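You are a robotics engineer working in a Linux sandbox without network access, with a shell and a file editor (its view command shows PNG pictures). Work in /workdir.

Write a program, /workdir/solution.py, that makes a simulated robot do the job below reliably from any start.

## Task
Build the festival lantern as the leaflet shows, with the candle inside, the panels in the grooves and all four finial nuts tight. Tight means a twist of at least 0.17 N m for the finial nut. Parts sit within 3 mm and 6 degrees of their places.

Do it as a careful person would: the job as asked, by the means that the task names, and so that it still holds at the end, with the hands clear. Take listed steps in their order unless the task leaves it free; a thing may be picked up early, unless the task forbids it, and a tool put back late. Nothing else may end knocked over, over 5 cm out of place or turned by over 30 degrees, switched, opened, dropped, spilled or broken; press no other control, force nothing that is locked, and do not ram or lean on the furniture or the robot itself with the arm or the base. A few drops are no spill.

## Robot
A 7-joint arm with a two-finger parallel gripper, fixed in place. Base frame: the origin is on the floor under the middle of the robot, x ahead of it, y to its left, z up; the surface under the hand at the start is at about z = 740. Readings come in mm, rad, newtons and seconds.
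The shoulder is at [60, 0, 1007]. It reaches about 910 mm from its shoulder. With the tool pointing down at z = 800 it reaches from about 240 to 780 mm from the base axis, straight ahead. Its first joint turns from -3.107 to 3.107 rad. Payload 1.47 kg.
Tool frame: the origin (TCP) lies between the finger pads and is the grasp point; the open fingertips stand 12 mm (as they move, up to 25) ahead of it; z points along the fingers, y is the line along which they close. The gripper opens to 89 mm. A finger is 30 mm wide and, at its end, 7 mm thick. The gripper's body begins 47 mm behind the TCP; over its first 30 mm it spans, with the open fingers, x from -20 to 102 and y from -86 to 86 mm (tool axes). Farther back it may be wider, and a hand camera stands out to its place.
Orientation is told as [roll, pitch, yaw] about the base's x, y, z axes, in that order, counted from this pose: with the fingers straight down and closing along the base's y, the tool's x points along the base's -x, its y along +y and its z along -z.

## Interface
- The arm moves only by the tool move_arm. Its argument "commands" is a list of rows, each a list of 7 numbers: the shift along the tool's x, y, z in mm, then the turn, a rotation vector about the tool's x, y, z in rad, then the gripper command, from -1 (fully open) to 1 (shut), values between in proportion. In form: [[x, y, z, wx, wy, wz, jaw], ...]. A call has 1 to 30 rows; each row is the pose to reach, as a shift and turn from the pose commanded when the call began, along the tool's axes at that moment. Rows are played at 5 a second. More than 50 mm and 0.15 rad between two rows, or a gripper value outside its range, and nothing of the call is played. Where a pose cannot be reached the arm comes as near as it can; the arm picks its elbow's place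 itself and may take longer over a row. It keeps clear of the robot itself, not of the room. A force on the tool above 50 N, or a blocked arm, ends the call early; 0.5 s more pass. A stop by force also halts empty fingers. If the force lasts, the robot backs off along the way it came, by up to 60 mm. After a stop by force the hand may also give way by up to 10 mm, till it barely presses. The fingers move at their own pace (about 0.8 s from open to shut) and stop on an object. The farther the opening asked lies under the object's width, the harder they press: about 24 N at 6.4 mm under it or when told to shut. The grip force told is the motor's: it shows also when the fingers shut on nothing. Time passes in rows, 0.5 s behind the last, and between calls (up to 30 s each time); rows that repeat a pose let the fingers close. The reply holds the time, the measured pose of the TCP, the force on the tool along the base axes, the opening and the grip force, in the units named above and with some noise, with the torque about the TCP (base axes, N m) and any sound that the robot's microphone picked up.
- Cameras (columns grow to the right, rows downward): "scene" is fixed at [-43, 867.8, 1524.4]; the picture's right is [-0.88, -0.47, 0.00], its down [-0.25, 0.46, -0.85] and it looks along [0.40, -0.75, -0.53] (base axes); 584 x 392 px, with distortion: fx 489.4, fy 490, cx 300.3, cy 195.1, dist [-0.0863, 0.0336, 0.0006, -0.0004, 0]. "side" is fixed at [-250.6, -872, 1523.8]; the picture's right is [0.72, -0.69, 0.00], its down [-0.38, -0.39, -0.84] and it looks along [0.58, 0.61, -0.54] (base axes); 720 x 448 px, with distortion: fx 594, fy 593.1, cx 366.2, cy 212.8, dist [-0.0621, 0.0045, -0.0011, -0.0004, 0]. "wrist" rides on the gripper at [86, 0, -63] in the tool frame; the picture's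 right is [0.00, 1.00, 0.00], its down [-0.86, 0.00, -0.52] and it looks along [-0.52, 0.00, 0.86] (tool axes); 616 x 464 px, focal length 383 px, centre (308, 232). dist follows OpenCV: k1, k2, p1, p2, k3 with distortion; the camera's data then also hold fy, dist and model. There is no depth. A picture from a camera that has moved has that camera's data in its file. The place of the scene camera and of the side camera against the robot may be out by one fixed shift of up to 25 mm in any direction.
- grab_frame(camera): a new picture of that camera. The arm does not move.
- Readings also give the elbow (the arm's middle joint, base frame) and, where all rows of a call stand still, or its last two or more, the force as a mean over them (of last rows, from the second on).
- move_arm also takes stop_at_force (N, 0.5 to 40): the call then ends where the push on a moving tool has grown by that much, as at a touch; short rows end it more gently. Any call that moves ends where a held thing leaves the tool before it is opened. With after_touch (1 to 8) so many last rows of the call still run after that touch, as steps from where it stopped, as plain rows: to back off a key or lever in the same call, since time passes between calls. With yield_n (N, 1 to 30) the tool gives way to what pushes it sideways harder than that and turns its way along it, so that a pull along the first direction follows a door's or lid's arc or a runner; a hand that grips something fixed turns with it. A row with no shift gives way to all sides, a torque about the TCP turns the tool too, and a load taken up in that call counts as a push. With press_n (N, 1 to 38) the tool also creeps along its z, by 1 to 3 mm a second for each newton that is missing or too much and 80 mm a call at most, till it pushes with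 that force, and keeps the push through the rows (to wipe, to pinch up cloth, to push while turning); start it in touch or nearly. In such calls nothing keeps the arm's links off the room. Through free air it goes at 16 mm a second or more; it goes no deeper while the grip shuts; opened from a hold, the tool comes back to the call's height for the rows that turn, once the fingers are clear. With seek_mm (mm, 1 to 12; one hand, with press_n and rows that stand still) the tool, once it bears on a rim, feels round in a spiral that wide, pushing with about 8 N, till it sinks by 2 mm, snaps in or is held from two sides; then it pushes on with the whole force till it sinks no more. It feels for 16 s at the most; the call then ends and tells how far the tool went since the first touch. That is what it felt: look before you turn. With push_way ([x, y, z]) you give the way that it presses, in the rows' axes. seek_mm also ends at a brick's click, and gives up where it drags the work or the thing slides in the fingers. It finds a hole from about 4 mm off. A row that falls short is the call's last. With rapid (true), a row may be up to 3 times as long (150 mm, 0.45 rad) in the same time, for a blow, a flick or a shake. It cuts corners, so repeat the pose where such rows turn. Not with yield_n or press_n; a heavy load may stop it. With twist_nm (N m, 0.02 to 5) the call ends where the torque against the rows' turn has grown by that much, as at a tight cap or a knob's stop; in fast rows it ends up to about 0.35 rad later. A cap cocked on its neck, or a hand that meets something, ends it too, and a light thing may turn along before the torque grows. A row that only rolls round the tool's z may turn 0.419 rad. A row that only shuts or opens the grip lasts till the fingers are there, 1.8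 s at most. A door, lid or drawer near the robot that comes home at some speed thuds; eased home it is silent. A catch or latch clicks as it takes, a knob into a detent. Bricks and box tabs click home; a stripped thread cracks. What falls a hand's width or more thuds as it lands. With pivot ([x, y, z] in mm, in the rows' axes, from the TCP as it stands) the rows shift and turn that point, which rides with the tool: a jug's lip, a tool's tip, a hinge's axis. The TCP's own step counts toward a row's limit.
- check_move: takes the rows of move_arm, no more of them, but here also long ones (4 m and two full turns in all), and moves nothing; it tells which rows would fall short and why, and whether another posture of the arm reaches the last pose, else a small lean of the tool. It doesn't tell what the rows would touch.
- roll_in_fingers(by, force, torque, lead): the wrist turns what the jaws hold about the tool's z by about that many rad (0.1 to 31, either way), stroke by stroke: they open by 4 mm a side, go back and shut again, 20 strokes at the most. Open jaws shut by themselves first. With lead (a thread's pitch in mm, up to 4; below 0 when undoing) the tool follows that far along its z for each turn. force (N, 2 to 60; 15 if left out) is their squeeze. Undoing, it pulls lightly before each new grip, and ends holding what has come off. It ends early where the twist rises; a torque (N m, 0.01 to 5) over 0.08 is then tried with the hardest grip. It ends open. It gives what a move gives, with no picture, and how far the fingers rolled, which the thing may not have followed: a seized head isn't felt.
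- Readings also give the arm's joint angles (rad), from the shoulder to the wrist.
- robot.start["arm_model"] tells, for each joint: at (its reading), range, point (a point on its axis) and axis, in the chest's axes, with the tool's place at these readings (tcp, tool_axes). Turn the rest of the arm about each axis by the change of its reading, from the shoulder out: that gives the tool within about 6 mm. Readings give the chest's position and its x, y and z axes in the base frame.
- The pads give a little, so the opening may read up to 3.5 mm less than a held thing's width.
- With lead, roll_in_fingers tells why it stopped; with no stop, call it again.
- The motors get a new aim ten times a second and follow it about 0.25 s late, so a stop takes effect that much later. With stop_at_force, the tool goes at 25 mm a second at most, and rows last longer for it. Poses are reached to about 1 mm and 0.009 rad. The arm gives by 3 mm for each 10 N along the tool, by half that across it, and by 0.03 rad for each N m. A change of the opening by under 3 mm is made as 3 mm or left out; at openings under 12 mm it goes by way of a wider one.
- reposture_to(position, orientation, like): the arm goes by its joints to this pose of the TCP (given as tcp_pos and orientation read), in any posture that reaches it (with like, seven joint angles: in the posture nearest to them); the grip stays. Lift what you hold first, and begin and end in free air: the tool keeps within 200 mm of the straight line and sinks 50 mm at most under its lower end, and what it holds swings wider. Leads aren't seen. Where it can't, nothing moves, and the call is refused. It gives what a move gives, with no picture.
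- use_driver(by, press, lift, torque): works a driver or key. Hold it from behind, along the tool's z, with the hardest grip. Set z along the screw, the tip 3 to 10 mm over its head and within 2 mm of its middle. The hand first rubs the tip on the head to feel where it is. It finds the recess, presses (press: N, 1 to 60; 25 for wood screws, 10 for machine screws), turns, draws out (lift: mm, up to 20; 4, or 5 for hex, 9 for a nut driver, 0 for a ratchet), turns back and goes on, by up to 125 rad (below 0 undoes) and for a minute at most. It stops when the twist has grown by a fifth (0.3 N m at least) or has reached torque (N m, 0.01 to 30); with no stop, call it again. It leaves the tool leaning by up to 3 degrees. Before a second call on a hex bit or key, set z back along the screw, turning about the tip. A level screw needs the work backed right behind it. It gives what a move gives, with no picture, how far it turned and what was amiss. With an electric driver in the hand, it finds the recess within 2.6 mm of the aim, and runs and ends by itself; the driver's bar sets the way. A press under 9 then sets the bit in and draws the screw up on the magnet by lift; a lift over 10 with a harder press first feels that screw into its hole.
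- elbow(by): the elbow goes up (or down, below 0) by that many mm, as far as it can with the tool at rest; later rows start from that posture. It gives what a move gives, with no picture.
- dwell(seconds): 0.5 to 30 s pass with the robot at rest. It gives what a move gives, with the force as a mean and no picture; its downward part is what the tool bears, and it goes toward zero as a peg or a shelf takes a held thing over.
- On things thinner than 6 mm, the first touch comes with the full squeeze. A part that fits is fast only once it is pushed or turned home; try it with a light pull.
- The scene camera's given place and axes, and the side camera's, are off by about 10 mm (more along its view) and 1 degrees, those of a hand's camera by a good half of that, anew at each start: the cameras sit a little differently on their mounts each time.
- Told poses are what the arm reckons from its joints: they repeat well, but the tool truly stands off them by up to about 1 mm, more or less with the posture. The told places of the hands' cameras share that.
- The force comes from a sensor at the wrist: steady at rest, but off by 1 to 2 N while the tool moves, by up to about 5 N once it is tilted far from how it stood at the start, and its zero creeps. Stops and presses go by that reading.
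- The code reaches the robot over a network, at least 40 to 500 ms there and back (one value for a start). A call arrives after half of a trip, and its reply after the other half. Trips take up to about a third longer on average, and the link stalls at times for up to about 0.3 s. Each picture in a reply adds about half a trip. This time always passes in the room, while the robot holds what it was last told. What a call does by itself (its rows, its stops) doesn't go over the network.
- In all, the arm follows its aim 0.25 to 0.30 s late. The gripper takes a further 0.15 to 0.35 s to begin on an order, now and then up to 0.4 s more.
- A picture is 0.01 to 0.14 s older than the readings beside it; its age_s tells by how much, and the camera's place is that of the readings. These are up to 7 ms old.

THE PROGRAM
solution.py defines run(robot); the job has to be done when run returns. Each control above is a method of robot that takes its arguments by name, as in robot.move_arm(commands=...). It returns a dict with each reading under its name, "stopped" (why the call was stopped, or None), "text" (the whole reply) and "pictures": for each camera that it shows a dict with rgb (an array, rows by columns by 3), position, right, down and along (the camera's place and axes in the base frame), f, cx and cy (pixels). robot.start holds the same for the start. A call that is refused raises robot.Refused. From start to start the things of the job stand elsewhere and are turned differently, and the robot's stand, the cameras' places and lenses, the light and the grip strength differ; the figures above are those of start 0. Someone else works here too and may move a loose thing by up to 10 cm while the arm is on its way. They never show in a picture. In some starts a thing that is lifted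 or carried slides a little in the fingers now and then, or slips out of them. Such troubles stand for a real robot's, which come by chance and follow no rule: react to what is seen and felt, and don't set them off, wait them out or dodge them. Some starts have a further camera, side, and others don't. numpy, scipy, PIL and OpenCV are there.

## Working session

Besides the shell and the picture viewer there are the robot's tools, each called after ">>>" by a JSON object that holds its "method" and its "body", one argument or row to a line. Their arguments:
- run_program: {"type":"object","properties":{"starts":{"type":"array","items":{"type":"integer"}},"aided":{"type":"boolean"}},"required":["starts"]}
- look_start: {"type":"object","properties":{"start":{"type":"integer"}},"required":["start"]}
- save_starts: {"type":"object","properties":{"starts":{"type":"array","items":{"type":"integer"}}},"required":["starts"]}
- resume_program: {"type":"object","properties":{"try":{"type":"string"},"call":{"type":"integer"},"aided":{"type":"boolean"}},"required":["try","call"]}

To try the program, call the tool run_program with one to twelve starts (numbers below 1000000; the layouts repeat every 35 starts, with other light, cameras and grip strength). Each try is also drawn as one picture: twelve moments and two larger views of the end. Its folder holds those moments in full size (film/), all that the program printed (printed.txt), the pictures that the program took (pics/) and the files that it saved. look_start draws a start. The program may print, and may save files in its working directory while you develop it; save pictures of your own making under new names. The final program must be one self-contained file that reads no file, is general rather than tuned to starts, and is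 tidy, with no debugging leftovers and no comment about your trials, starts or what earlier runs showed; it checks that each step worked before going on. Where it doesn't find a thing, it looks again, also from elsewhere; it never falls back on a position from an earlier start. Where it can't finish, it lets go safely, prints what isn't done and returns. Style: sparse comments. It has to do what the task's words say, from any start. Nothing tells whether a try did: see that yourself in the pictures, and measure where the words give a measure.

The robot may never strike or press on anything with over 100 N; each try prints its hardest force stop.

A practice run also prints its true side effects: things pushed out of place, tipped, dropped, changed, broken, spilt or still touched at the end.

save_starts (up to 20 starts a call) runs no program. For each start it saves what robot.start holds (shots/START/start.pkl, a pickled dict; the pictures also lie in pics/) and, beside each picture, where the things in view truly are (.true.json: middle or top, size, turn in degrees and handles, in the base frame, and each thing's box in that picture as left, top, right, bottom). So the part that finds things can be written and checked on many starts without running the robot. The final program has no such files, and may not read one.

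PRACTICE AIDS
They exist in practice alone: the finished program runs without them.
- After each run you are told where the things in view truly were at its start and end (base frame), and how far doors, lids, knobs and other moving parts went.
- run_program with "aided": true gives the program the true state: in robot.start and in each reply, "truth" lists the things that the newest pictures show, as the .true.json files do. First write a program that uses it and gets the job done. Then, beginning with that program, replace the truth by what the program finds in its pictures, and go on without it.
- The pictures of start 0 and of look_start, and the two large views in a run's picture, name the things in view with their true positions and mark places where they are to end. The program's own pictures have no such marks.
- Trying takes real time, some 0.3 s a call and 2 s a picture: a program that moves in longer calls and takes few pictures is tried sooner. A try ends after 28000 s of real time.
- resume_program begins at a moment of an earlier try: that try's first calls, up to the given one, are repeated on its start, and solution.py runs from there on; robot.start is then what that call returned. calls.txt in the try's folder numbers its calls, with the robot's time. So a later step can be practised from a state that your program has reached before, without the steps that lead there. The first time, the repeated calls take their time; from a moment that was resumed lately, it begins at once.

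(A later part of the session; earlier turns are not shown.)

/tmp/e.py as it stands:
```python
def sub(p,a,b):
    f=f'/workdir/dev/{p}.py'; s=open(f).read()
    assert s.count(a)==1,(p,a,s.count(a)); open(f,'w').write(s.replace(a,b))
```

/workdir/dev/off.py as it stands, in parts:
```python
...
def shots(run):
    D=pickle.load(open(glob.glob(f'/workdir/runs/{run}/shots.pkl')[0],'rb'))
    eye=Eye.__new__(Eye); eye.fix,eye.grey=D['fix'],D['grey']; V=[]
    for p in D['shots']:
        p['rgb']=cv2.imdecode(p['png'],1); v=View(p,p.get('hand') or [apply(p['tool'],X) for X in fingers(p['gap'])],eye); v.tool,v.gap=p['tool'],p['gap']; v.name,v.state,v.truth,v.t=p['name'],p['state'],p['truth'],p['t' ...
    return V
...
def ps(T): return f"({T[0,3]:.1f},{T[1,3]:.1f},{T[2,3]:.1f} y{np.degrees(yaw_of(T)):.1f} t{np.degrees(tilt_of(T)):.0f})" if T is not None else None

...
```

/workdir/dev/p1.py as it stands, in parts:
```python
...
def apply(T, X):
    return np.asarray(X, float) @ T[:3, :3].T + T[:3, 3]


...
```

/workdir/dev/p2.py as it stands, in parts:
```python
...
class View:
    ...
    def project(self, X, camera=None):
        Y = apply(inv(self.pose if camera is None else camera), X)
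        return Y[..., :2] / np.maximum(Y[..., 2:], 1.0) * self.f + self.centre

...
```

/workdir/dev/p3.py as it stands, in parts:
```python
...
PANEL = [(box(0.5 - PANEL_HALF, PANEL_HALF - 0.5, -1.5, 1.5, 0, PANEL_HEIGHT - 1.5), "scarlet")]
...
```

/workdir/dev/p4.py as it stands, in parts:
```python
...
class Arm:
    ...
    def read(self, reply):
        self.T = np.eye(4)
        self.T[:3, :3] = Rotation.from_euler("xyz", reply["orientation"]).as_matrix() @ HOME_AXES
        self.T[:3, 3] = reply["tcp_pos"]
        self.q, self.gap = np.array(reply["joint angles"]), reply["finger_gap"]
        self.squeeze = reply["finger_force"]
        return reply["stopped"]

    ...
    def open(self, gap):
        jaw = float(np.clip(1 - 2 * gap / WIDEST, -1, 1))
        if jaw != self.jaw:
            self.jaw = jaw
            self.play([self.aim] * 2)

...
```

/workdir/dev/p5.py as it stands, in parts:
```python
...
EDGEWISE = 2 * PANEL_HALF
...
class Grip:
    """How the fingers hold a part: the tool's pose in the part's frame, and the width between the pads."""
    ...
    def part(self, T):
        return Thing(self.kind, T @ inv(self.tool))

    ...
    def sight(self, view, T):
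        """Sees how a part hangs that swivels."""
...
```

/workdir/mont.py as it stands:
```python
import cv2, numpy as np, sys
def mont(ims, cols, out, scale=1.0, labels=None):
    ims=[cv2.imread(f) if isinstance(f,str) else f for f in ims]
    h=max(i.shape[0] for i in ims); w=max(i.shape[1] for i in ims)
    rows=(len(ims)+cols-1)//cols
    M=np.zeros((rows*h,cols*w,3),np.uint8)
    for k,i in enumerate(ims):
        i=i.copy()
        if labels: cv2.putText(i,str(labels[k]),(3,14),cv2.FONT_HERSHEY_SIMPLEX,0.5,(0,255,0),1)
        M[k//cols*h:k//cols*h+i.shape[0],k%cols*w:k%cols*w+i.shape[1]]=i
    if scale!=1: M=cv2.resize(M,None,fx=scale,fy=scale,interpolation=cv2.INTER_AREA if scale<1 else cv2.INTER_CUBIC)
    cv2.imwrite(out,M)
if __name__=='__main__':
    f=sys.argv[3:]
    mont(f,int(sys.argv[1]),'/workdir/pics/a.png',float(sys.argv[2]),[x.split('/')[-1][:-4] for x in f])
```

>>> {"method": "run_program", "body": {
  "starts": [9,25],
  "aided": true
}}

```text
start 9: the program ran to its end; ended at 957 s after 540 calls; force stops 0; side effects: none; picture: runs/046_start9/film.png
truly, at the start (base frame, mm): lantern base middle [550.0, 464.0, 810.0], turned -72.0 degrees; electric candle middle [357.0, 364.0, 774.0], turned 21.0 degrees; lantern roof middle [402.0, 643.0, 767.0], turned -172.0 degrees; grooved post middle [256.0, 562.0, 802.0], turned -70.0 degrees; grooved post middle [280.0, 496.0, 802.0], turned 20.0 degrees; grooved post middle [190.0, 538.0, 802.0], turned 110.0 degrees; grooved post middle [214.0, 472.0, 802.0], turned -160.0 degrees; lantern panel middle [599.0, 282.0, 799.0], turned -55.0 degrees; lantern panel middle [640.0, 311.0, 799.0], turned -55.0 degrees; lantern panel middle [680.0, 340.0, 799.0], turned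 -55.0 degrees; lantern panel middle [721.0, 369.0, 799.0], turned -55.0 degrees; finial nut middle [462.0, 277.0, 752.0], turned 56.0 degrees; finial nut middle [569.0, 97.0, 752.0], turned -35.0 degrees; finial nut middle [743.0, 180.0, 752.0], turned 165.0 degrees; finial nut middle [793.0, 270.0, 752.0], turned -26.0 degrees; post holder middle [235.0, 517.0, 755.0], turned -70.0 degrees
truly, at the end (base frame, mm): lantern base middle [490.0, 415.0, 810.0], turned -72.0 degrees; electric candle middle [490.0, 415.0, 796.0], turned -37.0 degrees; lantern roof middle [402.0, 643.0, 767.0], turned -172.0 degrees; grooved post middle [430.0, 447.0, 812.0], turned -72.0 degrees; grooved post middle [521.0, 476.0, 812.0], turned -161.0 degrees; grooved post middle [458.0, 355.0, 812.0], turned 15.0 degrees; grooved post middle [550.0, 384.0, 812.0], turned 109.0 degrees; lantern panel middle [535.0, 430.0, 814.0], turned 107.0 degrees; lantern panel middle [475.0, 461.0, 814.0], turned 17.0 degrees; lantern panel middle [444.0, 401.0, 814.0], turned 107.0 degrees; lantern panel middle [620.0, 322.0, 748.0], turned -167.0 degrees; finial nut middle [460.0, 278.0, 752.0], turned 65.0 degrees; finial nut middle [569.0, 97.0, 752.0], turned -35.0 degrees; finial nut middle [743.0, 180.0, 752.0], turned 165.0 degrees; finial nut middle [793.0, 270.0, 752.0], turned -26.0 degrees; panel holder middle [517.0, 248.0, 764.0], turned -14.0 degrees
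Setback: TEST ('panel', False)
Setback: TEST ('panel', True)
Setback: the panel doesn't go in
Setback: the panel found no seat
Setback: the hand can't bring the panel to its seat
Setback: there is no room to put the panel down
Setback: there is no room to put the panel down
Setback: there is no room to put the panel down
Setback: there is no room to put the panel down
Setback: there is no room to put the panel down
Not done: 1 x panel to be fitted, 1 x roof to be fitted, 4 x nut to be fitted, 4 x nut to be tightened
END {'candle': 1, 'post': 4, 'panel': 3, 'roof': 0, 'nut': 0} tight 0 957s real 1076s cpu 60

start 25: the program ran to its end; ended at 1431 s after 634 calls; force stops 0; side effects: none; picture: runs/046_start25/film.png
truly, at the start (base frame, mm): lantern base middle [380.0, 433.0, 810.0], turned 43.0 degrees; electric candle middle [284.0, 649.0, 774.0], turned 141.0 degrees; lantern roof middle [328.0, 781.0, 767.0], turned 131.0 degrees; grooved post middle [113.0, 678.0, 802.0], turned -34.0 degrees; grooved post middle [171.0, 638.0, 802.0], turned 56.0 degrees; grooved post middle [73.0, 620.0, 802.0], turned 146.0 degrees; grooved post middle [131.0, 580.0, 802.0], turned -124.0 degrees; lantern panel middle [537.0, 360.0, 799.0], turned -47.0 degrees; lantern panel middle [573.0, 394.0, 799.0], turned -47.0 degrees; lantern panel middle [610.0, 428.0, 799.0], turned -47.0 degrees; lantern panel middle [646.0, 463.0, 799.0], turned -47.0 degrees; finial nut middle [454.0, 249.0, 752.0], turned -171.0 degrees; finial nut middle [593.0, 218.0, 752.0], turned -19.0 degrees; finial nut middle [582.0, 105.0, 752.0], turned -1.0 degrees; finial nut middle [715.0, 402.0, 752.0], turned 88.0 degrees; finial holder middle [665.0, 226.0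, 750.0], turned -45.0 degrees
truly, at the end (base frame, mm): lantern base middle [380.0, 432.0, 810.0], turned 43.0 degrees; electric candle middle [381.0, 433.0, 796.0], turned 107.0 degrees; lantern roof middle [381.0, 433.0, 889.0], turned 133.0 degrees; grooved post middle [312.0, 435.0, 812.0], turned -47.0 degrees; grooved post middle [378.0, 364.0, 812.0], turned 43.0 degrees; grooved post middle [382.0, 501.0, 812.0], turned -137.0 degrees; grooved post middle [448.0, 430.0, 812.0], turned 133.0 degrees; lantern panel middle [416.0, 465.0, 814.0], turned 133.0 degrees; lantern panel middle [345.0, 400.0, 814.0], turned 133.0 degrees; lantern panel middle [347.0, 468.0, 814.0], turned 43.0 degrees; lantern panel middle [413.0, 397.0, 814.0], turned 43.0 degrees; finial nut middle [382.0, 500.0, 886.0], turned -142.0 degrees; finial nut middle [448.0, 430.0, 886.0], turned 53.0 degrees; finial nut middle [378.0, 365.0, 886.0], turned 42.0 degrees; finial nut middle [312.0, 435.0, 886.0], turned 161.0 degrees; post holder middle [122.0, 629.0, 755.0], turned -34.0 degrees
Setback: TEST ('post', False)
Setback: TEST ('panel', False)
Setback: TEST ('panel', True)
Setback: TEST ('roof', False)
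Setback: the nut has moved
END {'candle': 1, 'post': 4, 'panel': 4, 'roof': 1, 'nut': 4} tight 4 1431s real 1345s cpu 83
```

```bash
cd /workdir && grep -v -E "recheck|  lantern .* d(0|1)\.[0-9] " runs/046_start9/log.txt | sed -E 's/ TRUE/ T/' | cut -c1-260 | tail -n 75
```

```text
[515s c264]   lower True high 0.1 [475.9 461.8 846.6] [ 0.3 -1.4  0.8] gap 2.7
[515s c264] in 0.1 offset [0. 0. 0.] bias [0. 0. 0.]
[526s c273] examine 58 panel (678.9,339.2,752.0 y126.1 t0) [678.9 339.2 799. ] T [678.0, 339.0, 799.0] y-54.0 t0
[541s c280] take panel (678.9,339.2,831.5 y-53.9 t180) leave (444.3,401.3,846.5 y107.8 t180) early 0 gap 2.7 grip 25.0
[551s c283]   drift [-0.42, 0.03, 0.49, 0.0, -0.15, 0.01, 0.11] [173.0, 72.9, 1272.2]
[564s c287]   lower True high 0.0 [444.3 401.8 846.5] [ 0.2 -1.5  1.1] gap 2.7
[564s c287] in 0.0 offset [0. 0. 0.] bias [0. 0. 0.]
[577s c296] examine 62 panel (719.3,368.7,752.0 y126.2 t0) [719.3 368.7 799. ] T [719.0, 368.0, 799.0] y-54.0 t0
[588s c302] take panel (720.7,369.8,843.2 y36.2 t160) leave (504.1,371.9,858.2 y107.8 t160) early 45 gap 82.8 grip 28.2
[593s c304]   drift [-0.39, 0.03, 0.46, 0.0, -0.15, -0.03, 0.09] [185.0, 46.9, 1273.0]
[593s c304] !! SETBACK in advance TEST ('panel', True) (504.0,372.0,997.7 y107.7 t160) gap 82.8
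[605s c308]   lower True high 0.3 [720.8 369.7 843.5] [-0.3 -1.5  1. ] gap 82.8
[605s c308] in 0.3 offset [0. 0. 0.] bias [0. 0. 0.]
[608s c310] set down (719.3,368.7,752.0 y126.2 t0)
[648s c344]   locate 74 panel None  
[648s c344] survey 74 base (490.0,415.9,740.0 y17.8 t0) leaflet(682,560) roof(401,642) post rack(236,516) nut board(779,162) panel rack(656,324) panel(718,367) nut(791,270) nut(464,279) nut(743,180) nut(569,99)
[666s c350] examine 76 panel (720.8,369.8,752.0 y126.1 t0) [720.8 369.8 799. ] T [720.0, 370.0, 799.0] y-54.0 t3
[677s c356] take panel (722.2,370.8,843.2 y36.1 t160) leave (504.1,371.9,858.2 y107.8 t160) early 45 gap 82.8 grip 27.3
[683s c358]   drift [-0.39, 0.03, 0.46, 0.0, -0.15, -0.03, 0.09] [184.9, 46.9, 1272.9]
[683s c359]   thought (504.6,370.2,906.2 y-162.2 t0)
[683s c359]   seen (507.1,363.5,904.1 y-162.2 t5) T [504.0, 370.0, 953.0] y18.0 t3
[685s c361]   drift [-0.41, 0.03, 0.47, 0.0, -0.15, -0.04, 0.1] [185.0, 42.1, 1273.9]
[687s c363]   lower True high 122.5 [504.  371.4 983.3] [ 0.3 -1.7 -0.9] gap 82.8
[690s c366]   lower True high 122.2 [505. 370. 983.] [ 0.6 -1.3 -1.8] gap 82.8
[693s c369]   lower True high 122.1 [505.8 371.4 982.9] [ 0.  -2.   0.9] gap 82.8
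[696s c372]   lower True high 122.1 [505.2 372.6 982.9] [ 0.1 -1.5  0. ] gap 82.8
[699s c375]   lower True high 122.2 [504.3 372.7 983. ] [ 0.5 -1.7  0.5] gap 82.8
[702s c378]   lower True high 122.2 [503.  371.8 983. ] [-0.4 -1.5  0.3] gap 82.8
[705s c381]   lower True high 122.3 [502.9 370.5 983.1] [ 0.4 -1.4 -1.8] gap 82.8
[708s c384]   lower True high 121.8 [504.7 369.3 982.6] [ 0.2 -1.8 -0.1] gap 82.8
[710s c387]   lower True high 121.8 [505.8 369.3 982.6] [-0.1 -1.2  0.3] gap 82.8
[713s c390]   lower True high 122.0 [506.3 371.3 982.8] [ 0.2 -2.1  0.1] gap 82.8
[716s c393]   lower True high 122.0 [506.  372.5 982.8] [ 0.3 -1.6  0.1] gap 82.8
[719s c396]   lower True high 122.3 [504.9 373.6 983.1] [ 0.2 -1.5  0.8] gap 82.8
[722s c399]   lower True high 122.4 [503.9 374.5 983.2] [ 0.5 -1.4  0.3] gap 82.8
[725s c402]   lower True high 121.6 [502.2 373.9 982.4] [ 0.5 -1.6 -0.9] gap 82.8
[728s c405]   lower True high 121.4 [502.8 373.2 982.2] [ 0.2 -1.5  0.2] gap 82.8
[731s c408]   lower True high 121.7 [501.8 371.8 982.5] [ 0.2 -1.7  0.1] gap 82.8
[734s c411]   lower True high 119.1 [505.1 370.6 979.9] [ 1.2 -1.4 -1.8] gap 82.8
[737s c414]   lower True high 119.0 [505.6 369.3 979.8] [ 0.9 -1.4 -1.7] gap 82.8
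[740s c417]   lower True high 118.2 [506.1 368.6 979. ] [ 1.1 -1.4 -1.4] gap 82.8
[743s c420]   lower True high 115.5 [507.9 371.1 976.3] [ 0.6 -0.7 -1.7] gap 82.8
[746s c423]   lower True high 116.7 [506.7 371.5 977.5] [ 3.5 -0.9 -0.9] gap 82.8
[749s c426]   lower True high 120.8 [505.2 369.7 981.6] [ 1.  -1.  -1.3] gap 82.8
[752s c429]   lower True high 116.2 [506.4 373.3 977. ] [ 3.   0.  -1.1] gap 82.8
[756s c432]   lower True high 116.8 [507.8 368.4 977.6] [ 1.1 -1.6 -1.3] gap 82.8
[759s c435]   lower True high 116.4 [505.5 374.7 977.2] [ 4.7 -0.7 -0.3] gap 82.8
[763s c438]   lower True high 115.0 [508.2 367.1 975.8] [ 3.4 -1.2 -0.2] gap 82.8
[766s c441]   lower True high 116.7 [505.9 375.1 977.5] [ 1.9 -1.8 -0.6] gap 82.8
[769s c444]   lower True high 116.2 [508.7 365.5 977. ] [ 3.6 -1.8 -0.6] gap 82.8
[772s c447]   lower True high 120.3 [504.3 374.8 981.1] [ 2.2 -2.1  0. ] gap 82.8
[773s c448] !! SETBACK in feel_in the panel doesn't go in (504.1,375.2,983.8 y108.0 t156) gap 82.8
[786s c452]   lower False high -9.8 [720.5 370.3 836. ] [ 0.8 -1.1  0. ] gap 82.8
[786s c452] !! SETBACK in feel_in the panel found no seat (720.5,370.3,836.0 y35.7 t156) gap 82.8
[794s c454]   drift [-0.28, 0.01, 0.29, -0.0, -0.08, 0.01, 0.06] [140.1, 82.9, 1281.1]
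[798s c455]   lower True high 1.6 [332.4 382.7 821.9] [ 0.2 -1.2  0.5] gap 82.8
[801s c457] set down (307.7,338.7,740.8 y150.0 t32)
[846s c491]   locate 89 panel (351.4,415.6,741.5 y149.8 t90) [327.7 375.  741.5] T [327.0, 374.0, 741.0] y-30.0 t90
[846s c491] survey 89 base (490.0,415.9,740.0 y17.8 t0) leaflet(682,560) roof(404,642) post rack(236,516) nut board(779,162) panel rack(515,249) nut(743,180) nut(791,270) nut(461,279) nut(569,99) panel*(351,416)
[871s c503]   locate 93 panel (303.9,334.2,741.5 y149.6 t90) [327.7 374.8 741.5] T [327.0, 374.0, 741.0] y-30.0 t90
[871s c503] examine 93 panel (303.9,334.2,741.5 y149.6 t90) [327.7 374.8 741.5] T [327.0, 374.0, 741.0] y-30.0 t90
[888s c509] take panel (346.4,406.7,753.6 y59.6 t180) leave (304.9,393.8,753.6 y114.2 t180) early 2 gap 82.8 grip 27.5
[898s c512]   lower True high 1.7 [304.9 393.8 755.3] [-0.3 -1.9  0.7] gap 82.8
[900s c514] set down (339.2,317.1,741.5 y-155.8 t90)
[920s c527]   locate 98 panel (339.7,317.0,741.5 y-155.8 t90) [320.4 359.8 741.5] T [320.0, 359.0, 741.0] y24.0 t90
[920s c527] examine 98 panel (339.7,317.0,741.5 y-155.8 t90) [320.4 359.8 741.5] T [320.0, 359.0, 741.0] y24.0 t90
[934s c533] take panel (334.7,328.0,759.4 y-65.8 t150) leave (510.1,353.1,848.9 y107.8 t120) early 56 gap 82.8 grip 28.2
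[947s c537]   thought (504.6,369.8,905.7 y17.7 t0)
[947s c537]   seen (504.9,371.4,914.4 y17.7 t1) T [504.0, 371.0, 953.0] y-162.0 t180
[947s c537] !! SETBACK in install the hand can't bring the panel to its seat (510.1,353.1,987.7 y107.4 t120) gap 82.8
[947s c537] !! SETBACK in put_aside there is no room to put the panel down (510.1,353.1,987.7 y107.4 t120) gap 82.8
[947s c537] !! SETBACK in put_aside there is no room to put the panel down (510.1,353.1,987.7 y107.4 t120) gap 82.8
[947s c537] !! SETBACK in put_aside there is no room to put the panel down (510.1,353.1,987.7 y107.4 t120) gap 82.8
[947s c537] !! SETBACK in put_aside there is no room to put the panel down (510.1,353.1,987.7 y107.4 t120) gap 82.8
[947s c537] !! SETBACK in put_aside there is no room to put the panel down (510.1,353.1,987.7 y107.4 t120) gap 82.8
```

View /workdir/runs/046_start9/film.png

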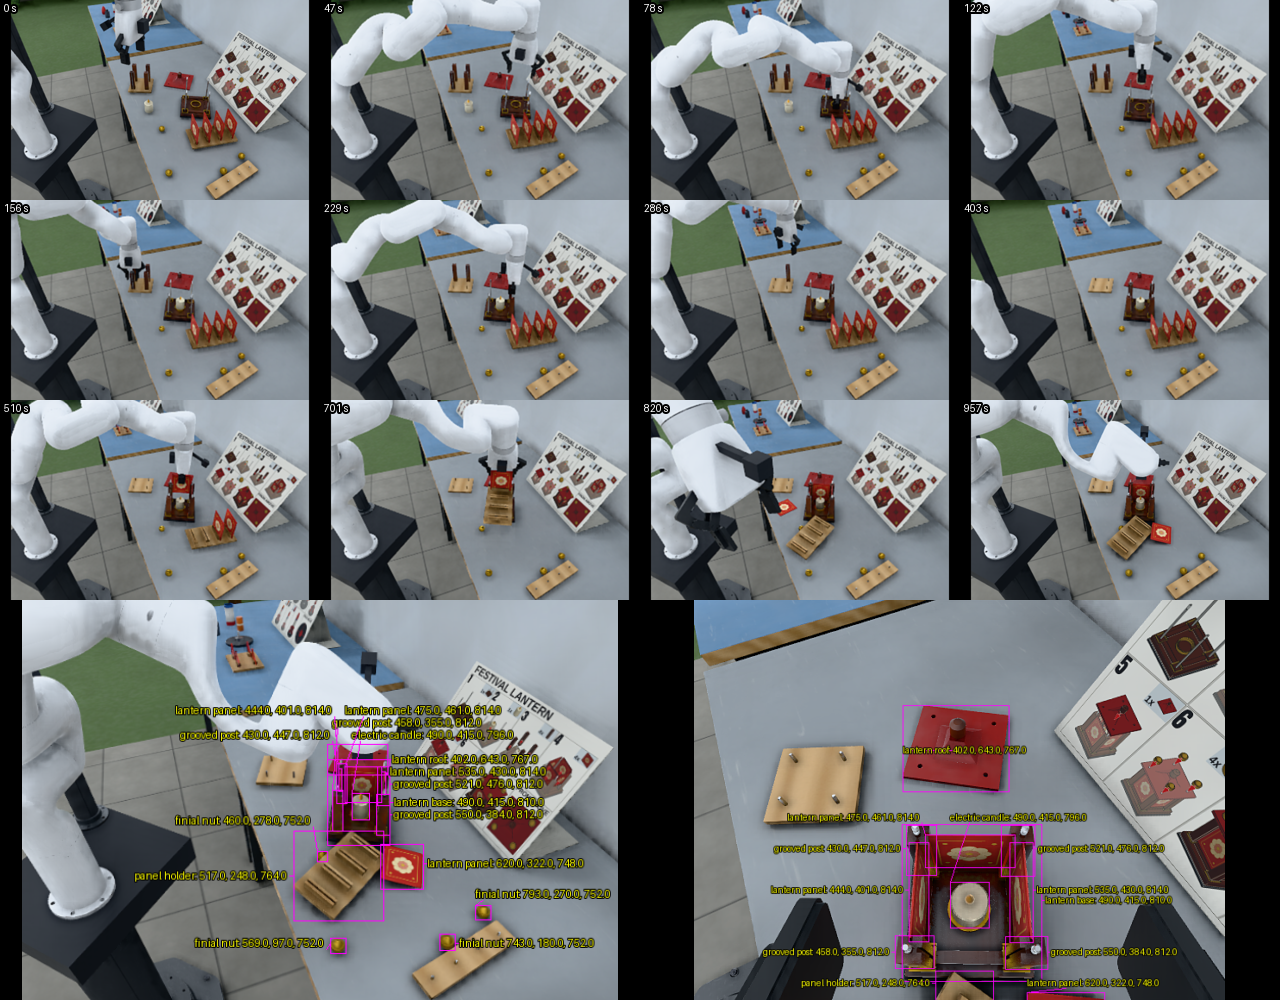

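```bash
cd /workdir && cat dev/off.py && cat /tmp/e.py && grep -n -B1 -A1 "seen" runs/046_start25/log.txt | cut -c1-200; grep -c SHORT runs/046_start*/log.txt; grep -h -A1 "thought" runs/0[34]*/log.txt | grep -v "^--" | cut -c1-150 | paste - - | grep -v "y[-0-9.]* t[0-9]*) T \[[0-9.]*, [0-9.]*, 9[23]" | sed -E 's/\[[0-9]+s c[0-9]+\] +//g' | tail -n 30
```

```text
import sys, pickle, json, os
sys.path.insert(0,'/workdir'); sys.path.insert(0,'/workdir/dev')
from mont import mont
for _p in ('p1','p2','p3','p4','p5','p6'):
    if os.path.exists(f'/workdir/dev/{_p}.py'): exec(compile(open(f'/workdir/dev/{_p}.py').read(),f'/workdir/dev/{_p}.py','exec'))
np.set_printoptions(precision=2,suppress=True,linewidth=170)
DS=(1,2,3,4,6,8,13,19,23,25,33,34)
def load(s,run='007'):
    S=pickle.load(open(f'/workdir/runs/{run}_start{s}/shots.pkl','rb'))
    eye=Eye([p['rgb'] for p in S[:7]]); V=[]
    for p in S:
        T=np.eye(4); T[:3,:3]=p['R']; T[:3,3]=p['tcp']
        v=View(p,[apply(T,X) for X in fingers(p.get('gap',88.8))],eye); v.tool=T; v.name=p['name']; V.append(v)
    return eye,V
def truth(s,name):
    out=[]
    for x in json.load(open(f'/workdir/shots/{s%35}/pics/000_scene.true.json'))['things']:
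        if x['name']==name: out.append(flat(x['centre'][0],x['centre'][1],x['foot_top_z'][0],np.radians(x['yaw'])))
    return out
def overlay(v,shape,T,hidden=(),scale=3,reach=2.5,pad=15,im=None):
    X,N,F,W=edge_points(v,shape,T,hidden,reach)
    uv=v.project(apply(T,X)); allp=v.project(apply(T,np.vstack([c for c,m in shape if m])))
    x0,y0=np.maximum(allp.min(0)-pad,0).astype(int); x1,y1=np.minimum(allp.max(0)+pad,[v.w,v.h]).astype(int)
    im=cv2.resize((v.rgb if im is None else im)[y0:y1,x0:x1,::-1],None,fx=scale,fy=scale,interpolation=cv2.INTER_CUBIC)
    e=misfit(v,T,(X,N,F,W))
    for u,w,r in zip(uv,W,e):
        cv2.circle(im,tuple(((u-[x0,y0]+.5)*scale*16-8).astype(int)),12,(0,255,0) if w>0.3 and abs(r)<1.2 else (255,0,255),-1,cv2.LINE_AA,4)
    return im
CAL=pickle.load(open('/workdir/dev/cal.pkl','rb')); ALL=pickle.load(open('/workdir/dev/all.pkl','rb'))
def tru(s,name):
    out=[]
    for x in ALL[s%35]:
        T=flat(x['centre'][0],x['centre'][1],x['foot_top_z'][0],np.radians(x['yaw']))
        if x['name']==name and all(apart(T,o)>6 for o in out): out.append(T)
    return out
import glob
def shots(run):
    D=pickle.load(open(glob.glob(f'/workdir/runs/{run}/shots.pkl')[0],'rb'))
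    eye=Eye.__new__(Eye); eye.fix,eye.grey=D['fix'],D['grey']; V=[]
    for p in D['shots']:
        p['rgb']=cv2.imdecode(p['png'],1); v=View(p,p.get('hand') or [apply(p['tool'],X) for X in fingers(p['gap'])],eye); v.tool,v.gap=p['tool'],p['gap']; v.name,v.state,v.truth,v.t=p['name'],p['state'],p['truth'],p['t']; V.append(v)
    return V
def world_at(v,s=0):
    W=World(Chain(pickle.load(open(f'/workdir/shots/{s%35}/start.pkl','rb')))); S=v.state
    W.base=Thing('base',S['base']); W.fitted={k:list(x) for k,x in S['fitted'].items()}; W.loose=[Thing(*t) for t in S['loose']]
    W.ground=S['ground'] if S.get('ground') is not None else ConvexHull(W.cloud()[:,:2]).equations
    W.spots=S.get('spots')
    return W
def ps(T): return f"({T[0,3]:.1f},{T[1,3]:.1f},{T[2,3]:.1f} y{np.degrees(yaw_of(T)):.1f} t{np.degrees(tilt_of(T)):.0f})" if T is not None else None

DEBUG=int(os.environ.get('D',0))

def pics(run):
    "views of a clean run: {call: View}, world after the first survey (needs save_starts of it)"
    s=int(run.split('start')[1]); s0=pickle.load(open(f'/workdir/shots/{s}/start.pkl','rb'))
    P={}
    for f in glob.glob(f'/workdir/runs/{run}/pics/*_wrist.png'):
        p=json.load(open(f[:-3]+'json')); p['rgb']=cv2.imread(f)[:,:,::-1].copy(); P[int(os.path.basename(f).split('_')[0])]=p
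    ks=sorted(P)[1:]; eye=Eye([P[k]['rgb'] for k in ks[:7]])
    T0=np.eye(4); T0[:3,:3]=Rotation.from_euler('xyz',s0['orientation']).as_matrix()@HOME_AXES; T0[:3,3]=s0['tcp_pos']
    C=inv(T0)@View(s0['pictures']['wrist'],[],eye).told; V={}
    for k in ks:
        v=V[k]=View(P[k],[],eye); v.tool=v.told@inv(C); v.hand=[apply(v.tool,X) for X in fingers(88.8)]
    W=World(Chain(s0)); views=[V[k] for k in ks[:7]]
    T=max((spot([v],PLANS['base'])[0] for v in views),key=lambda f:f[0])[1]; W.base=Thing('base',T)
    W.base.T,share=calibrate(eye,[V[k] for k in ks[:11]],T); W.take_stock(views); W.find_ground(views)
    return V,W
def sub(p,a,b):
    f=f'/workdir/dev/{p}.py'; s=open(f).read()
    assert s.count(a)==1,(p,a,s.count(a)); open(f,'w').write(s.replace(a,b))
93-[908s c399]   thought (413.6,397.7,906.1 y-137.1 t0)
94:[908s c399]   seen (416.6,394.1,904.5 y-137.1 t3) TRUE [414.0, 397.0, 953.0] y43.0 t3
95-[911s c401]   drift [-0.4, 0.02, 0.44, 0.0, -0.09, -0.01, 0.06] [150.1, 57.0, 1285.1]
--
114-[1109s c495]   thought (380.4,432.6,910.9 y43.1 t0)
115:[1109s c495]   seen (379.7,431.4,910.1 y43.1 t0) TRUE [380.0, 432.0, 938.0] y133.0 t0
116-[1121s c499]   lower True high -0.8 [381.8 433.4 913. ] [-0.1 -0.7  0.6] gap 22.8
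runs/046_start25/log.txt:0
runs/046_start9/log.txt:0
thought (561.0,18.2,910.9 y-22.9 t0)	seen (560.9,18.2,910.2 y-22.8 t0) TRUE [561.0, 18.0, 938.0] y-113.0 t0
thought (389.4,427.1,910.5 y-39.1 t0)	seen (388.8,426.6,911.0 y-39.2 t0) TRUE [390.0, 427.0, 939.0] y141.0 t0
thought (464.8,428.5,911.3 y50.7 t0)	seen (464.4,427.9,910.8 y50.6 t0) TRUE [464.0, 428.0, 939.0] y-129.0 t0
thought (399.5,371.6,910.7 y8.1 t0)	seen (399.8,371.9,908.5 y8.1 t0) TRUE [400.0, 372.0, 936.0] y-172.0 t0
thought (454.0,344.5,910.8 y-8.7 t0)	seen (454.1,344.1,908.0 y-8.9 t0) TRUE [453.0, 344.0, 936.0] y81.0 t0
thought (592.1,-172.8,911.2 y93.1 t0)	seen (590.6,-173.3,910.8 y92.8 t0) TRUE [591.0, -173.0, 939.0] y3.0 t0
thought (481.3,-87.7,911.0 y-26.9 t0)	seen (480.3,-86.9,910.3 y-27.1 t0) TRUE [481.0, -88.0, 938.0] y-27.0 t0
thought (355.6,375.3,910.8 y40.3 t0)	seen (355.7,375.1,909.8 y40.2 t0) TRUE [356.0, 376.0, 938.0] y-140.0 t0
thought (417.6,415.4,910.7 y29.5 t0)	seen (417.6,415.5,908.6 y29.6 t0) TRUE [417.0, 416.0, 937.0] y-150.0 t0
thought (324.8,330.3,911.0 y-30.1 t0)	seen (325.0,329.2,909.9 y-30.2 t1) TRUE [325.0, 330.0, 938.0] y60.0 t0
thought (385.8,309.8,910.7 y30.4 t0)	seen (385.6,309.0,910.2 y30.3 t0) TRUE [386.0, 309.0, 938.0] y30.0 t0
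thought (454.4,381.6,911.1 y29.3 t0)	seen (453.7,381.3,910.8 y29.1 t0) TRUE [454.0, 382.0, 939.0] y-151.0 t0
thought (389.4,426.5,910.9 y-39.4 t0)	seen (388.5,425.9,910.7 y-39.4 t0) TRUE [390.0, 426.0, 939.0] y141.0 t0
thought (399.9,371.6,910.9 y8.0 t0)	seen (399.8,371.6,910.5 y8.2 t0) TRUE [400.0, 372.0, 938.0] y-172.0 t0
thought (487.4,319.4,910.9 y-3.7 t0)	seen (486.6,319.0,910.4 y-3.8 t0) TRUE [487.0, 319.0, 938.0] y176.0 t0
thought (413.6,397.7,906.1 y-137.1 t0)	seen (416.6,394.1,904.5 y-137.1 t3) TRUE [414.0, 397.0, 953.0] y43.0 t3
thought (380.4,432.6,910.9 y43.1 t0)	seen (379.7,431.4,910.1 y43.1 t0) TRUE [380.0, 432.0, 938.0] y133.0 t0
thought (504.6,370.2,906.2 y-162.2 t0)	seen (507.1,363.5,904.1 y-162.2 t5) TRUE [504.0, 370.0, 953.0] y18.0 t3
thought (504.6,369.8,905.7 y17.7 t0)	seen (504.9,371.4,914.4 y17.7 t1) TRUE [504.0, 371.0, 953.0] y-162.0 t180
```

```bash
cd /workdir && sed -n '/^def groove_side/,$p' dev/p3.py
```

```text
def groove_side(views, post, turns):
    """The post turned so that its grooves lie on its x and y sides, and how clearly they show."""
    def colour(v, T, x, y):
        X = np.stack(np.meshgrid(x, y, [POST_HEIGHT]), -1).reshape(len(y), -1, 3)
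        return v.sample(v.rgb, v.project(apply(T, X)), 0).mean((0, 1)) / v.white

    def notch(v, T):
        inside, *flanks = (colour(v, T, np.linspace(6.9, 8.9, 4), y + np.linspace(-1, 1, 4)) for y in (0, -4, 4))
        return np.sqrt(min(np.linalg.norm(inside - flank) for flank in flanks))

    def side(v, T):
        within, beyond = (np.array([colour(v, T, [x], y + np.linspace(-1, 1, 3)) for y in (-7, 7)])
                          for x in (9.0, 10.8))
        return np.sqrt(np.linalg.norm(within - beyond, axis=1)).mean()

    scores = []
    for turn in turns:
        sides = [post @ flat(0, 0, 0, turn + k * QUARTER) for k in range(4)]
        notches, outline = (np.mean([[f(v, T) for T in sides] for v in views], 0) for f in (notch, side))
        scores.append((notches[0] + notches[1] - notches[2] - notches[3], outline.sum()))
    best = np.argmax(np.sum(scores, 1))
    return post @ flat(0, 0, 0, turns[best]), scores[best][0]


NUT_MIDDLE = np.array([0, 0, 10.5])
NUT_RIMS = lathe((3.1, 0), (7.4, 0), (7.4, 4), (12, 4), (12, 14.5), (9.1, 14.5), n=28) - NUT_MIDDLE
NUT_DOME = lathe((7, 18.5), (4, 22), (1, 24), n=12) - NUT_MIDDLE
NUT_PROFILE = np.array([[0, 3.99, 4, 14.5, 14.51, 18.5, 22, 24], [7.4, 7.4, 12, 12, 9.1, 7, 4, 0]]) - [[10.5], [0.4]]
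NUT_RESTS = (0.0, 0.733, 1.571, 2.409)
BALL = [(lathe(*[(12.3 * np.sin(a), 12.3 * np.cos(a)) for a in np.linspace(0.2, 2.94, 7)], n=12), "brass")]


def nut_likeness(views, states):
    """How well a nut's rims and outline lie on edges. A state is its middle's x, y, z, a tilt and that tilt's axis."""
    tilt, axis = states[:, 3:4], states[:, 4]
    R = Rotation.from_rotvec(tilt * np.c_[np.cos(axis), np.sin(axis), 0 * axis]).as_matrix()
    rims, ahead, dome = (X @ R.transpose(0, 2, 1) + states[:, None, :3]
                         for X in (NUT_RIMS, NUT_RIMS + 0.05 * np.cross(UP, NUT_RIMS), NUT_DOME))
    outward = lathe((1, 0), n=36)[:, :2]
    total = 0
    for v in views:
        def step(name, uv, d):
            return v.sample(v.map(name), uv - d, 0) - v.sample(v.map(name), uv + d, 0)

        sight = (v.pose[:3, 3] - states[:, :3])[:, None] @ R - NUT_RIMS
        sight /= np.linalg.norm(sight, axis=2, keepdims=True)
        Y = NUT_RIMS[:, None] + sight[:, :, None] * np.array([1, 2, 3.5, 5, 7, 10, 13])[:, None]
        seen = ~(np.hypot(Y[..., 0], Y[..., 1]) < np.interp(Y[..., 2], *NUT_PROFILE, left=0)).any(2)
        uv = v.project(rims)
        along = v.project(ahead) - uv
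        length = np.linalg.norm(along, axis=2)
        along *= 1.2 / length[..., None]
        across = along[..., ::-1] * [1, -1]
        seen &= np.minimum(*(v.sample(v.map("brass"), uv + k * across, 0) for k in (-1.5, 1.5))) > 0.45
        edge = np.tanh(np.maximum(np.abs(step("shade", uv, across)) - np.abs(step("shade", uv, along)), 0) / 0.12)
        total += ((edge - 0.4) * seen * length).sum(1) * np.linalg.norm(v.pose[:3, 3] - states[0, :3]) / v.f
        dark = np.clip((0.4 - v.sample(v.map("gold"), uv[:, None, :28].mean(2), 1)[:, 0]) / 0.15, -1, 1)
        total += 4 * dark * (sight[:, 0, 2] < -0.25)
        uv = np.concatenate([uv, v.project(dome)], 1)
        rim = np.take_along_axis(uv, np.argmax(uv @ outward.T, 1)[..., None], 1)
        total += 18 * np.tanh(step("brass", rim, 1.2 * outward) / 0.5).mean(1)
    return total / len(views)


def nut_pose(views, guess):
    """A nut's pose, upright or in one of the ways it rests when tipped over, and how well it fits."""
    leeway = (15, 15, 15, 0, 0, 0)
    fits = [fit(views, BALL, pose(guess[:3, 3] + z * UP), leeway, reaches=(14, 8, 5, 5)) for z in (11, 11 + BOARD)]
    middle = max(fits, key=lambda f: f[1])[0][:3, 3]
    steps = np.vstack([np.zeros(5), np.eye(5), -np.eye(5)]) * [1, 1, 1, 0, 0.15]
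    best = []
    for tilt in NUT_RESTS:
        states = np.array([[*middle, tilt, a] for a in (np.arange(24) * np.pi / 12 if tilt else [0])])
        for size, keep in ((1.2, 24), (1, 10), (1, 5), (0.7, 4), (0.7, 3), (0.5, 2), (0.5, 2), (0.3, 1), (0.3, 1)):
            tries = states[:keep, None] + size * steps
            scores = nut_likeness(views, tries.reshape(-1, 5)).reshape(len(tries), -1)
            order = np.argsort(-scores.max(1))
            states = tries[order, scores.argmax(1)[order]]
        best.append((scores.max(), states[0]))
    score, (x, y, z, tilt, axis) = max(best, key=lambda b: b[0])
    return flat(x, y, z, axis) @ pose(w=(tilt, 0, 0)) @ pose(-NUT_MIDDLE), score


def border(u, v, n):
    """Points round a rectangle with the half sides u and v, n to a side."""
    u, v, t = np.array(u), np.array(v), np.linspace(-1, 1, n, endpoint=False)[:, None]
    return np.vstack([side * (a + t * b) for side in (1, -1) for a, b in ((u, v), (v, -u))])


SHAPES = {"base": BASE, "candle": CANDLE, "post": POST, "panel": PANEL, "roof": ROOF}
# Points of each part that show a material from whatever side it is seen.
PROBES = {
    "candle": {"wax": lathe((3, 10), (3, 24), (3, 38), n=6), "ivory": lathe((18, 1), (18, 45), n=12),
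               "brass": lathe((0.5, 58), n=4)},
    "post": {"brown": np.vstack([box(-9, 9, -9, 9, z, 100 - z) for z in (1, 15, 29, 43)])},
    "panel": {"scarlet": border((40, 0, 0), (0, 0, 45.5), 8) + (0, 0, PANEL_HEIGHT / 2)},
    "roof": {"scarlet": border((67.5, 0, 0), (0, 67.5, 0), 7) + (0, 0, 3), "brown": lathe((6, 48), n=6)},
}
UNSURE = 0.4


class Search:
    """Finds a part in any pose by where the views show its colours.

    The bodies `alike` have these colours too; the bodies `around` may hide it.
    """

    def __init__(self, kind, views, alike, around):
        self.kind, self.views, self.alike = kind, views, alike
        self.corners = SHAPES[kind][0][0]
        self.middle = (self.corners.min(0) + self.corners.max(0)) / 2
        self.maps = []
        for v in views:
            least, telling = np.float32(UNSURE) * v.covered(around), 1 - v.covered(alike)
            self.maps.append({m: (np.clip(v.map(m), least, 1) - np.float32(UNSURE)) * telling for m in PROBES[kind]})

    def scores(self, R, middles):
        total, seen = 0, 0
        for material, X in PROBES[self.kind].items():
            X = (X - self.middle) @ R.transpose(0, 2, 1) + middles[:, None]
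            levels = np.hstack([v.sample(maps[material], v.project(X)) for v, maps in zip(self.views, self.maps)])
            total, seen = total + np.nansum(levels, 1), seen + np.isfinite(levels).sum(1) + X.shape[1] / 2
        return total / seen / (1 - UNSURE)

    def score(self, T):
        return self.scores(T[None, :3, :3], apply(T, self.middle)[None])[0]

    def find(self, allowed, supported):
        """The part's pose, `supported` and with its middle at an `allowed` place, or None."""
        rng, seeds = np.random.default_rng(0), [np.zeros((0, 3))]
        for v, maps in zip(self.views, self.maps):
            uv = np.argwhere(next(iter(maps.values())) > 0.3)[:, ::-1]
            if len(uv):
                seeds.append(v.on_level(rng.choice(uv, 1500), TABLE + 10 + 130 * rng.random((1500, 1)) ** 4))
        seeds = np.vstack(seeds)
        seeds = seeds[allowed(seeds)]
        best, most = None, 0.55
        for rest in {"roof": [0], "panel": [QUARTER]}.get(self.kind, [0, QUARTER]) + [None, None] if len(seeds) else []:
            rough = self.climb(rng, rng.choice(seeds, 4000), rest, allowed)
            tries = [(rough, ANYHOW, 0)] + [(rough, ON_TABLE, 0.1)] * (rest is not None)
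            for spin in np.arange(3 if self.kind == "post" else 1) * QUARTER / 3:
                T = rough @ flat(0, 0, 0, spin)
                for _ in range(2):
                    T = fit(self.views, SHAPES[self.kind], T, ANYHOW, self.alike, (14, 8, 4))[0]
                tries.append((T, ANYHOW, 0))
            for start, leeway, bonus in tries:
                T, share, _ = fit(self.views, SHAPES[self.kind], start, leeway, self.alike, (5, 4, 2.5))
                T = T if share > 0.3 else rough
                merit = self.score(T) + 0.8 * share + bonus
                if self.score(T) > 0.15 and merit > most and supported(T):
                    best, most = T, merit
        return best

    def climb(self, rng, seeds, rest, allowed):
        """Improves many random poses round the seeds step by step. Given a rest, they lie on the table at that tilt."""
        free = np.array([1, 1, 1] if rest is None else [0, 0, 1])
        turns = Rotation.from_rotvec(rng.uniform(-np.pi, np.pi, (len(seeds), 3)) * free)
        R = (turns * Rotation.from_rotvec((rest or 0, 0, 0))).as_matrix()
        inside = (rng.choice(self.corners, len(R)) - self.middle) * rng.random((len(R), 1))
        R, middles = R[:, None], (seeds - np.einsum("nij,nj->ni", R, inside))[:, None]
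        for size, keep in zip(np.geomspace(14, 0.3, 22), np.geomspace(120, 3, 22).astype(int)):
            lowest_middle = TABLE - (R[:, :, 2] @ (self.corners - self.middle).T).min(2)
            middles[..., 2] = np.maximum(middles[..., 2], lowest_middle) if rest is None else lowest_middle
            scores = self.scores(R.reshape(-1, 3, 3), middles.reshape(-1, 3)) - ~allowed(middles.reshape(-1, 3))
            scores = scores.reshape(len(R), -1)
            order = np.argsort(-scores.max(1))[:keep]
            R, middles = (a[order, scores.argmax(1)[order]] for a in (R, middles))
            steps = size * rng.normal(size=(keep, 600 // keep + 10, 6))
            steps *= np.linspace(0, 1, steps.shape[1])[:, None]
            turns = Rotation.from_rotvec((steps[..., 3:] * free / 35).reshape(-1, 3)).as_matrix()
            R, middles = turns.reshape(keep, -1, 3, 3) @ R[:, None], middles[:, None] + steps[..., :3]
        return pose(middles[0, 0], Rotation.from_matrix(R[0, 0]).as_rotvec()) @ pose(-self.middle)
```

```bash
cd /workdir && sed -n 84,112p runs/046_start25/log.txt | cut -c1-200; cat > /tmp/s1.py <<'E'
import sys; sys.path.insert(0,'/workdir/dev')
from off import *
ims=[]
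for run in sorted(os.path.basename(os.path.dirname(f)) for f in glob.glob('/workdir/runs/0[34]*/shots.pkl')):
    if 'gap 82' not in open(f'/workdir/runs/{run}/log.txt').read(): continue
    V=shots(run)
    for k,v in enumerate(V):
        g=v.state.get('grip')
        if g and g[2]==EDGEWISE:
            G=Grip(*g); a=G.part(v.tool); G.sight(v,v.tool); b=G.part(v.tool)
            tr=[(q['centre'],q['tilt']) for q in v.truth or [] if 'lantern panel' in q['name'] and q['centre'][2]>880]
            print(run,k,v.name,ps(v.tool),a.middle,b.middle,ps(b.T),tr)
            im=v.rgb[:,:,::-1].copy()
            for T,c in ((a.T,(0,255,0)),(b.T,(255,255,0))):
                cv2.polylines(im,[cv2.convexHull(v.project(apply(T,PANEL[0][0])).astype(np.int32))],True,c,1)
            ims.append(im)
ims=ims[-4:]+[np.zeros_like(ims[0])]*(4-len(ims[-4:]))
cv2.imwrite('/tmp/s1.png',np.vstack([np.hstack(ims[:2]),np.hstack(ims[2:])]))
E
python3 /tmp/s1.py
```

```text
[808s c348] in 0.1 offset [0. 0. 0.] bias [0. 0. 0.]
[811s c350] set down (644.9,460.3,752.0 y133.5 t0)
[846s c372]   lantern 81 (380.9,432.6,740.0 y43.0 t0) d0.2 share 0.90/446
[867s c384]   locate 85 panel None  
[867s c384] survey 85 base (380.8,432.6,740.0 y43.0 t0) leaflet(642,552) roof(329,777) post rack(125,627) nut board(665,228) panel rack(587,408) panel(640,461) nut(713,402) nut(455,252) nut(593,219) n
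[888s c390] examine 87 panel (646.8,461.4,752.0 y133.4 t0) [646.8 461.4 799. ] TRUE [646.0, 462.0, 799.0] y-47.0 t3
[891s c393]   recheck 88 (645.9,460.0,752.0 y133.2 t0) 1.7
[902s c396] take panel (647.5,462.1,842.4 y43.4 t170) leave (412.8,398.2,857.4 y133.0 t170) early 44 gap 82.8 grip 28.0
[908s c398]   drift [-0.4, 0.02, 0.44, 0.0, -0.09, -0.01, 0.07] [149.9, 60.2, 1284.0]
[908s c399]   thought (413.6,397.7,906.1 y-137.1 t0)
[908s c399]   seen (416.6,394.1,904.5 y-137.1 t3) TRUE [414.0, 397.0, 953.0] y43.0 t3
[911s c401]   drift [-0.4, 0.02, 0.44, 0.0, -0.09, -0.01, 0.06] [150.1, 57.0, 1285.1]
[921s c404]   lower False high 42.9 [413.1 397.9 902.1] [-0.4 -0.5  0.4] gap 82.8
[921s c404] in 42.9 offset [0. 0. 0.] bias [0. 0. 0.]
[939s c410]   lower True high 0.4 [414.1 398.2 885.6] [-0.6 -0.3  1.3] gap 0.0
[940s c411] excess 0.4
[951s c418]   lantern 91 (381.1,432.8,740.0 y43.0 t0) d0.4 share 0.76/387
[961s c424] examine 93 roof (329.0,780.6,740.0 y41.2 t0) [329.  780.6 767.5] TRUE [328.0, 781.0, 767.0] y131.0 t0
[968s c428]   recheck 94 (329.0,781.0,740.0 y41.3 t0) 0.4
[978s c431] take roof (328.8,777.3,791.7 y86.2 t150) leave (380.6,429.3,913.7 y88.0 t150) early 0 gap 22.5 grip 27.6
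[985s c433] !! SETBACK in advance TEST ('roof', False) (380.5,428.9,962.9 y88.0 t150) gap 22.5
[990s c435]   drift [-0.29, 0.01, 0.27, 0.04, -0.41, -0.07, 0.31] [150.8, 146.1, 1250.0]
[995s c436]   lower True high 2.1 [289.6 567.1 793.8] [-0.2 -0.9  1.1] gap 22.5
[998s c438] set down (290.0,570.0,740.0 y38.0 t0)
[1038s c461]   lantern 101 (381.2,432.8,740.0 y42.8 t0) d0.6 share 0.88/380
[1058s c473] survey 105 base (380.8,432.6,740.0 y43.0 t0) leaflet(642,552) roof(293,570) post rack(125,627) nut board(665,225) panel rack(590,408) nut(455,252) nut(713,402) nut(593,219) nut(581,105)
[1077s c479]   lantern 107 (381.1,432.7,740.0 y43.0 t0) d0.4 share 0.77/354
[1086s c485] examine 109 roof (291.8,570.5,740.0 y38.2 t0) [291.8 570.5 767.5] TRUE [291.0, 571.0, 767.0] y128.0 t0
[1094s c489]   recheck 110 (291.3,570.4,740.0 y38.2 t0) 0.5
046_start25 88 install (412.8,398.5,996.5 y132.9 t170) [413.52 397.73 953.08] [414.82 396.2  951.41] (416.6,394.1,904.5 y-137.1 t3) [([414.0, 397.0, 953.0], 3)]
046_start9 77 install (504.0,372.0,997.4 y107.8 t160) [504.56 370.24 953.22] [505.64 367.35 950.87] (507.1,363.5,904.1 y-162.2 t5) [([504.0, 370.0, 953.0], 3)]
046_start9 99 install (510.1,353.1,987.7 y107.4 t120) [504.62 370.02 952.75] [504.74 370.64 961.36] (504.9,371.4,914.4 y17.7 t1) [([504.0, 371.0, 953.0], 180)]
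```

View /tmp/s1.png

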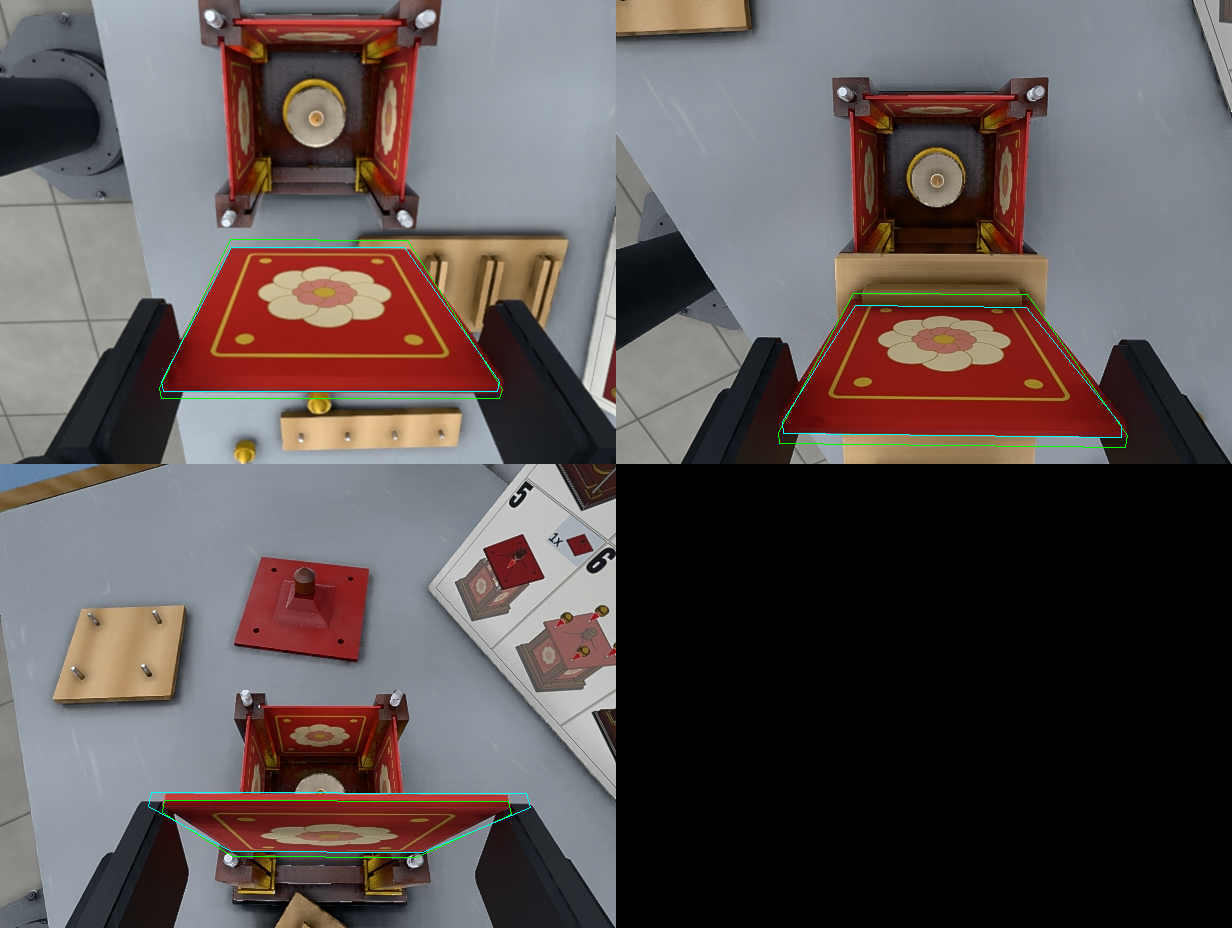

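```bash
cd /workdir && python3 - <<'E'
import sys; sys.path.insert(0,'/tmp')
from e import sub
sub('p5','"panel": ((0, 0, 5, 0.1, 0.1, 0),','"panel": ((2, 2, 5, 0.1, 0.1, 0),')
E
python3 /tmp/s1.py; grep -l "gap 82" runs/*/log.txt; grep -n "" runs/046_start9/calls.txt | sed -n '298,304p;352,362p' | cut -c1-260
```

```text
046_start25 88 install (412.8,398.5,996.5 y132.9 t170) [413.52 397.73 953.08] [413.63 398.19 954.48] (416.2,395.8,907.6 y-137.1 t4) [([414.0, 397.0, 953.0], 3)]
046_start9 77 install (504.0,372.0,997.4 y107.8 t160) [504.56 370.24 953.22] [503.5  372.29 968.24] (504.2,370.1,921.3 y-162.2 t3) [([504.0, 370.0, 953.0], 3)]
046_start9 99 install (510.1,353.1,987.7 y107.4 t120) [504.62 370.02 952.75] [503.98 371.9  953.31] (504.1,371.9,906.3 y17.7 t0) [([504.0, 371.0, 953.0], 180)]
runs/020_start0/log.txt
runs/020_start6/log.txt
runs/021_start9/log.txt
runs/022_start9/log.txt
runs/023_start3/log.txt
runs/025_start14/log.txt
runs/025_start7/log.txt
runs/026_start16/log.txt
runs/027_start9/log.txt
runs/028_start46/log.txt
runs/028_start48/log.txt
runs/029_start60/log.txt
runs/046_start25/log.txt
runs/046_start9/log.txt
298:298 578.9 s move_arm
299:299 579.0 s grab_frame
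300:300 584.2 s move_arm
301:301 586.1 s move_arm
302:302 587.6 s move_arm
303:303 592.0 s move_arm
304:304 592.9 s move_arm
352:352 668.5 s move_arm
353:353 668.6 s grab_frame
354:354 673.7 s move_arm
355:355 675.9 s move_arm
356:356 677.3 s move_arm
357:357 681.8 s move_arm
358:358 682.6 s move_arm
359:359 682.7 s grab_frame
360:360 684.0 s move_arm
361:361 684.8 s move_arm
362:362 685.6 s move_arm
```

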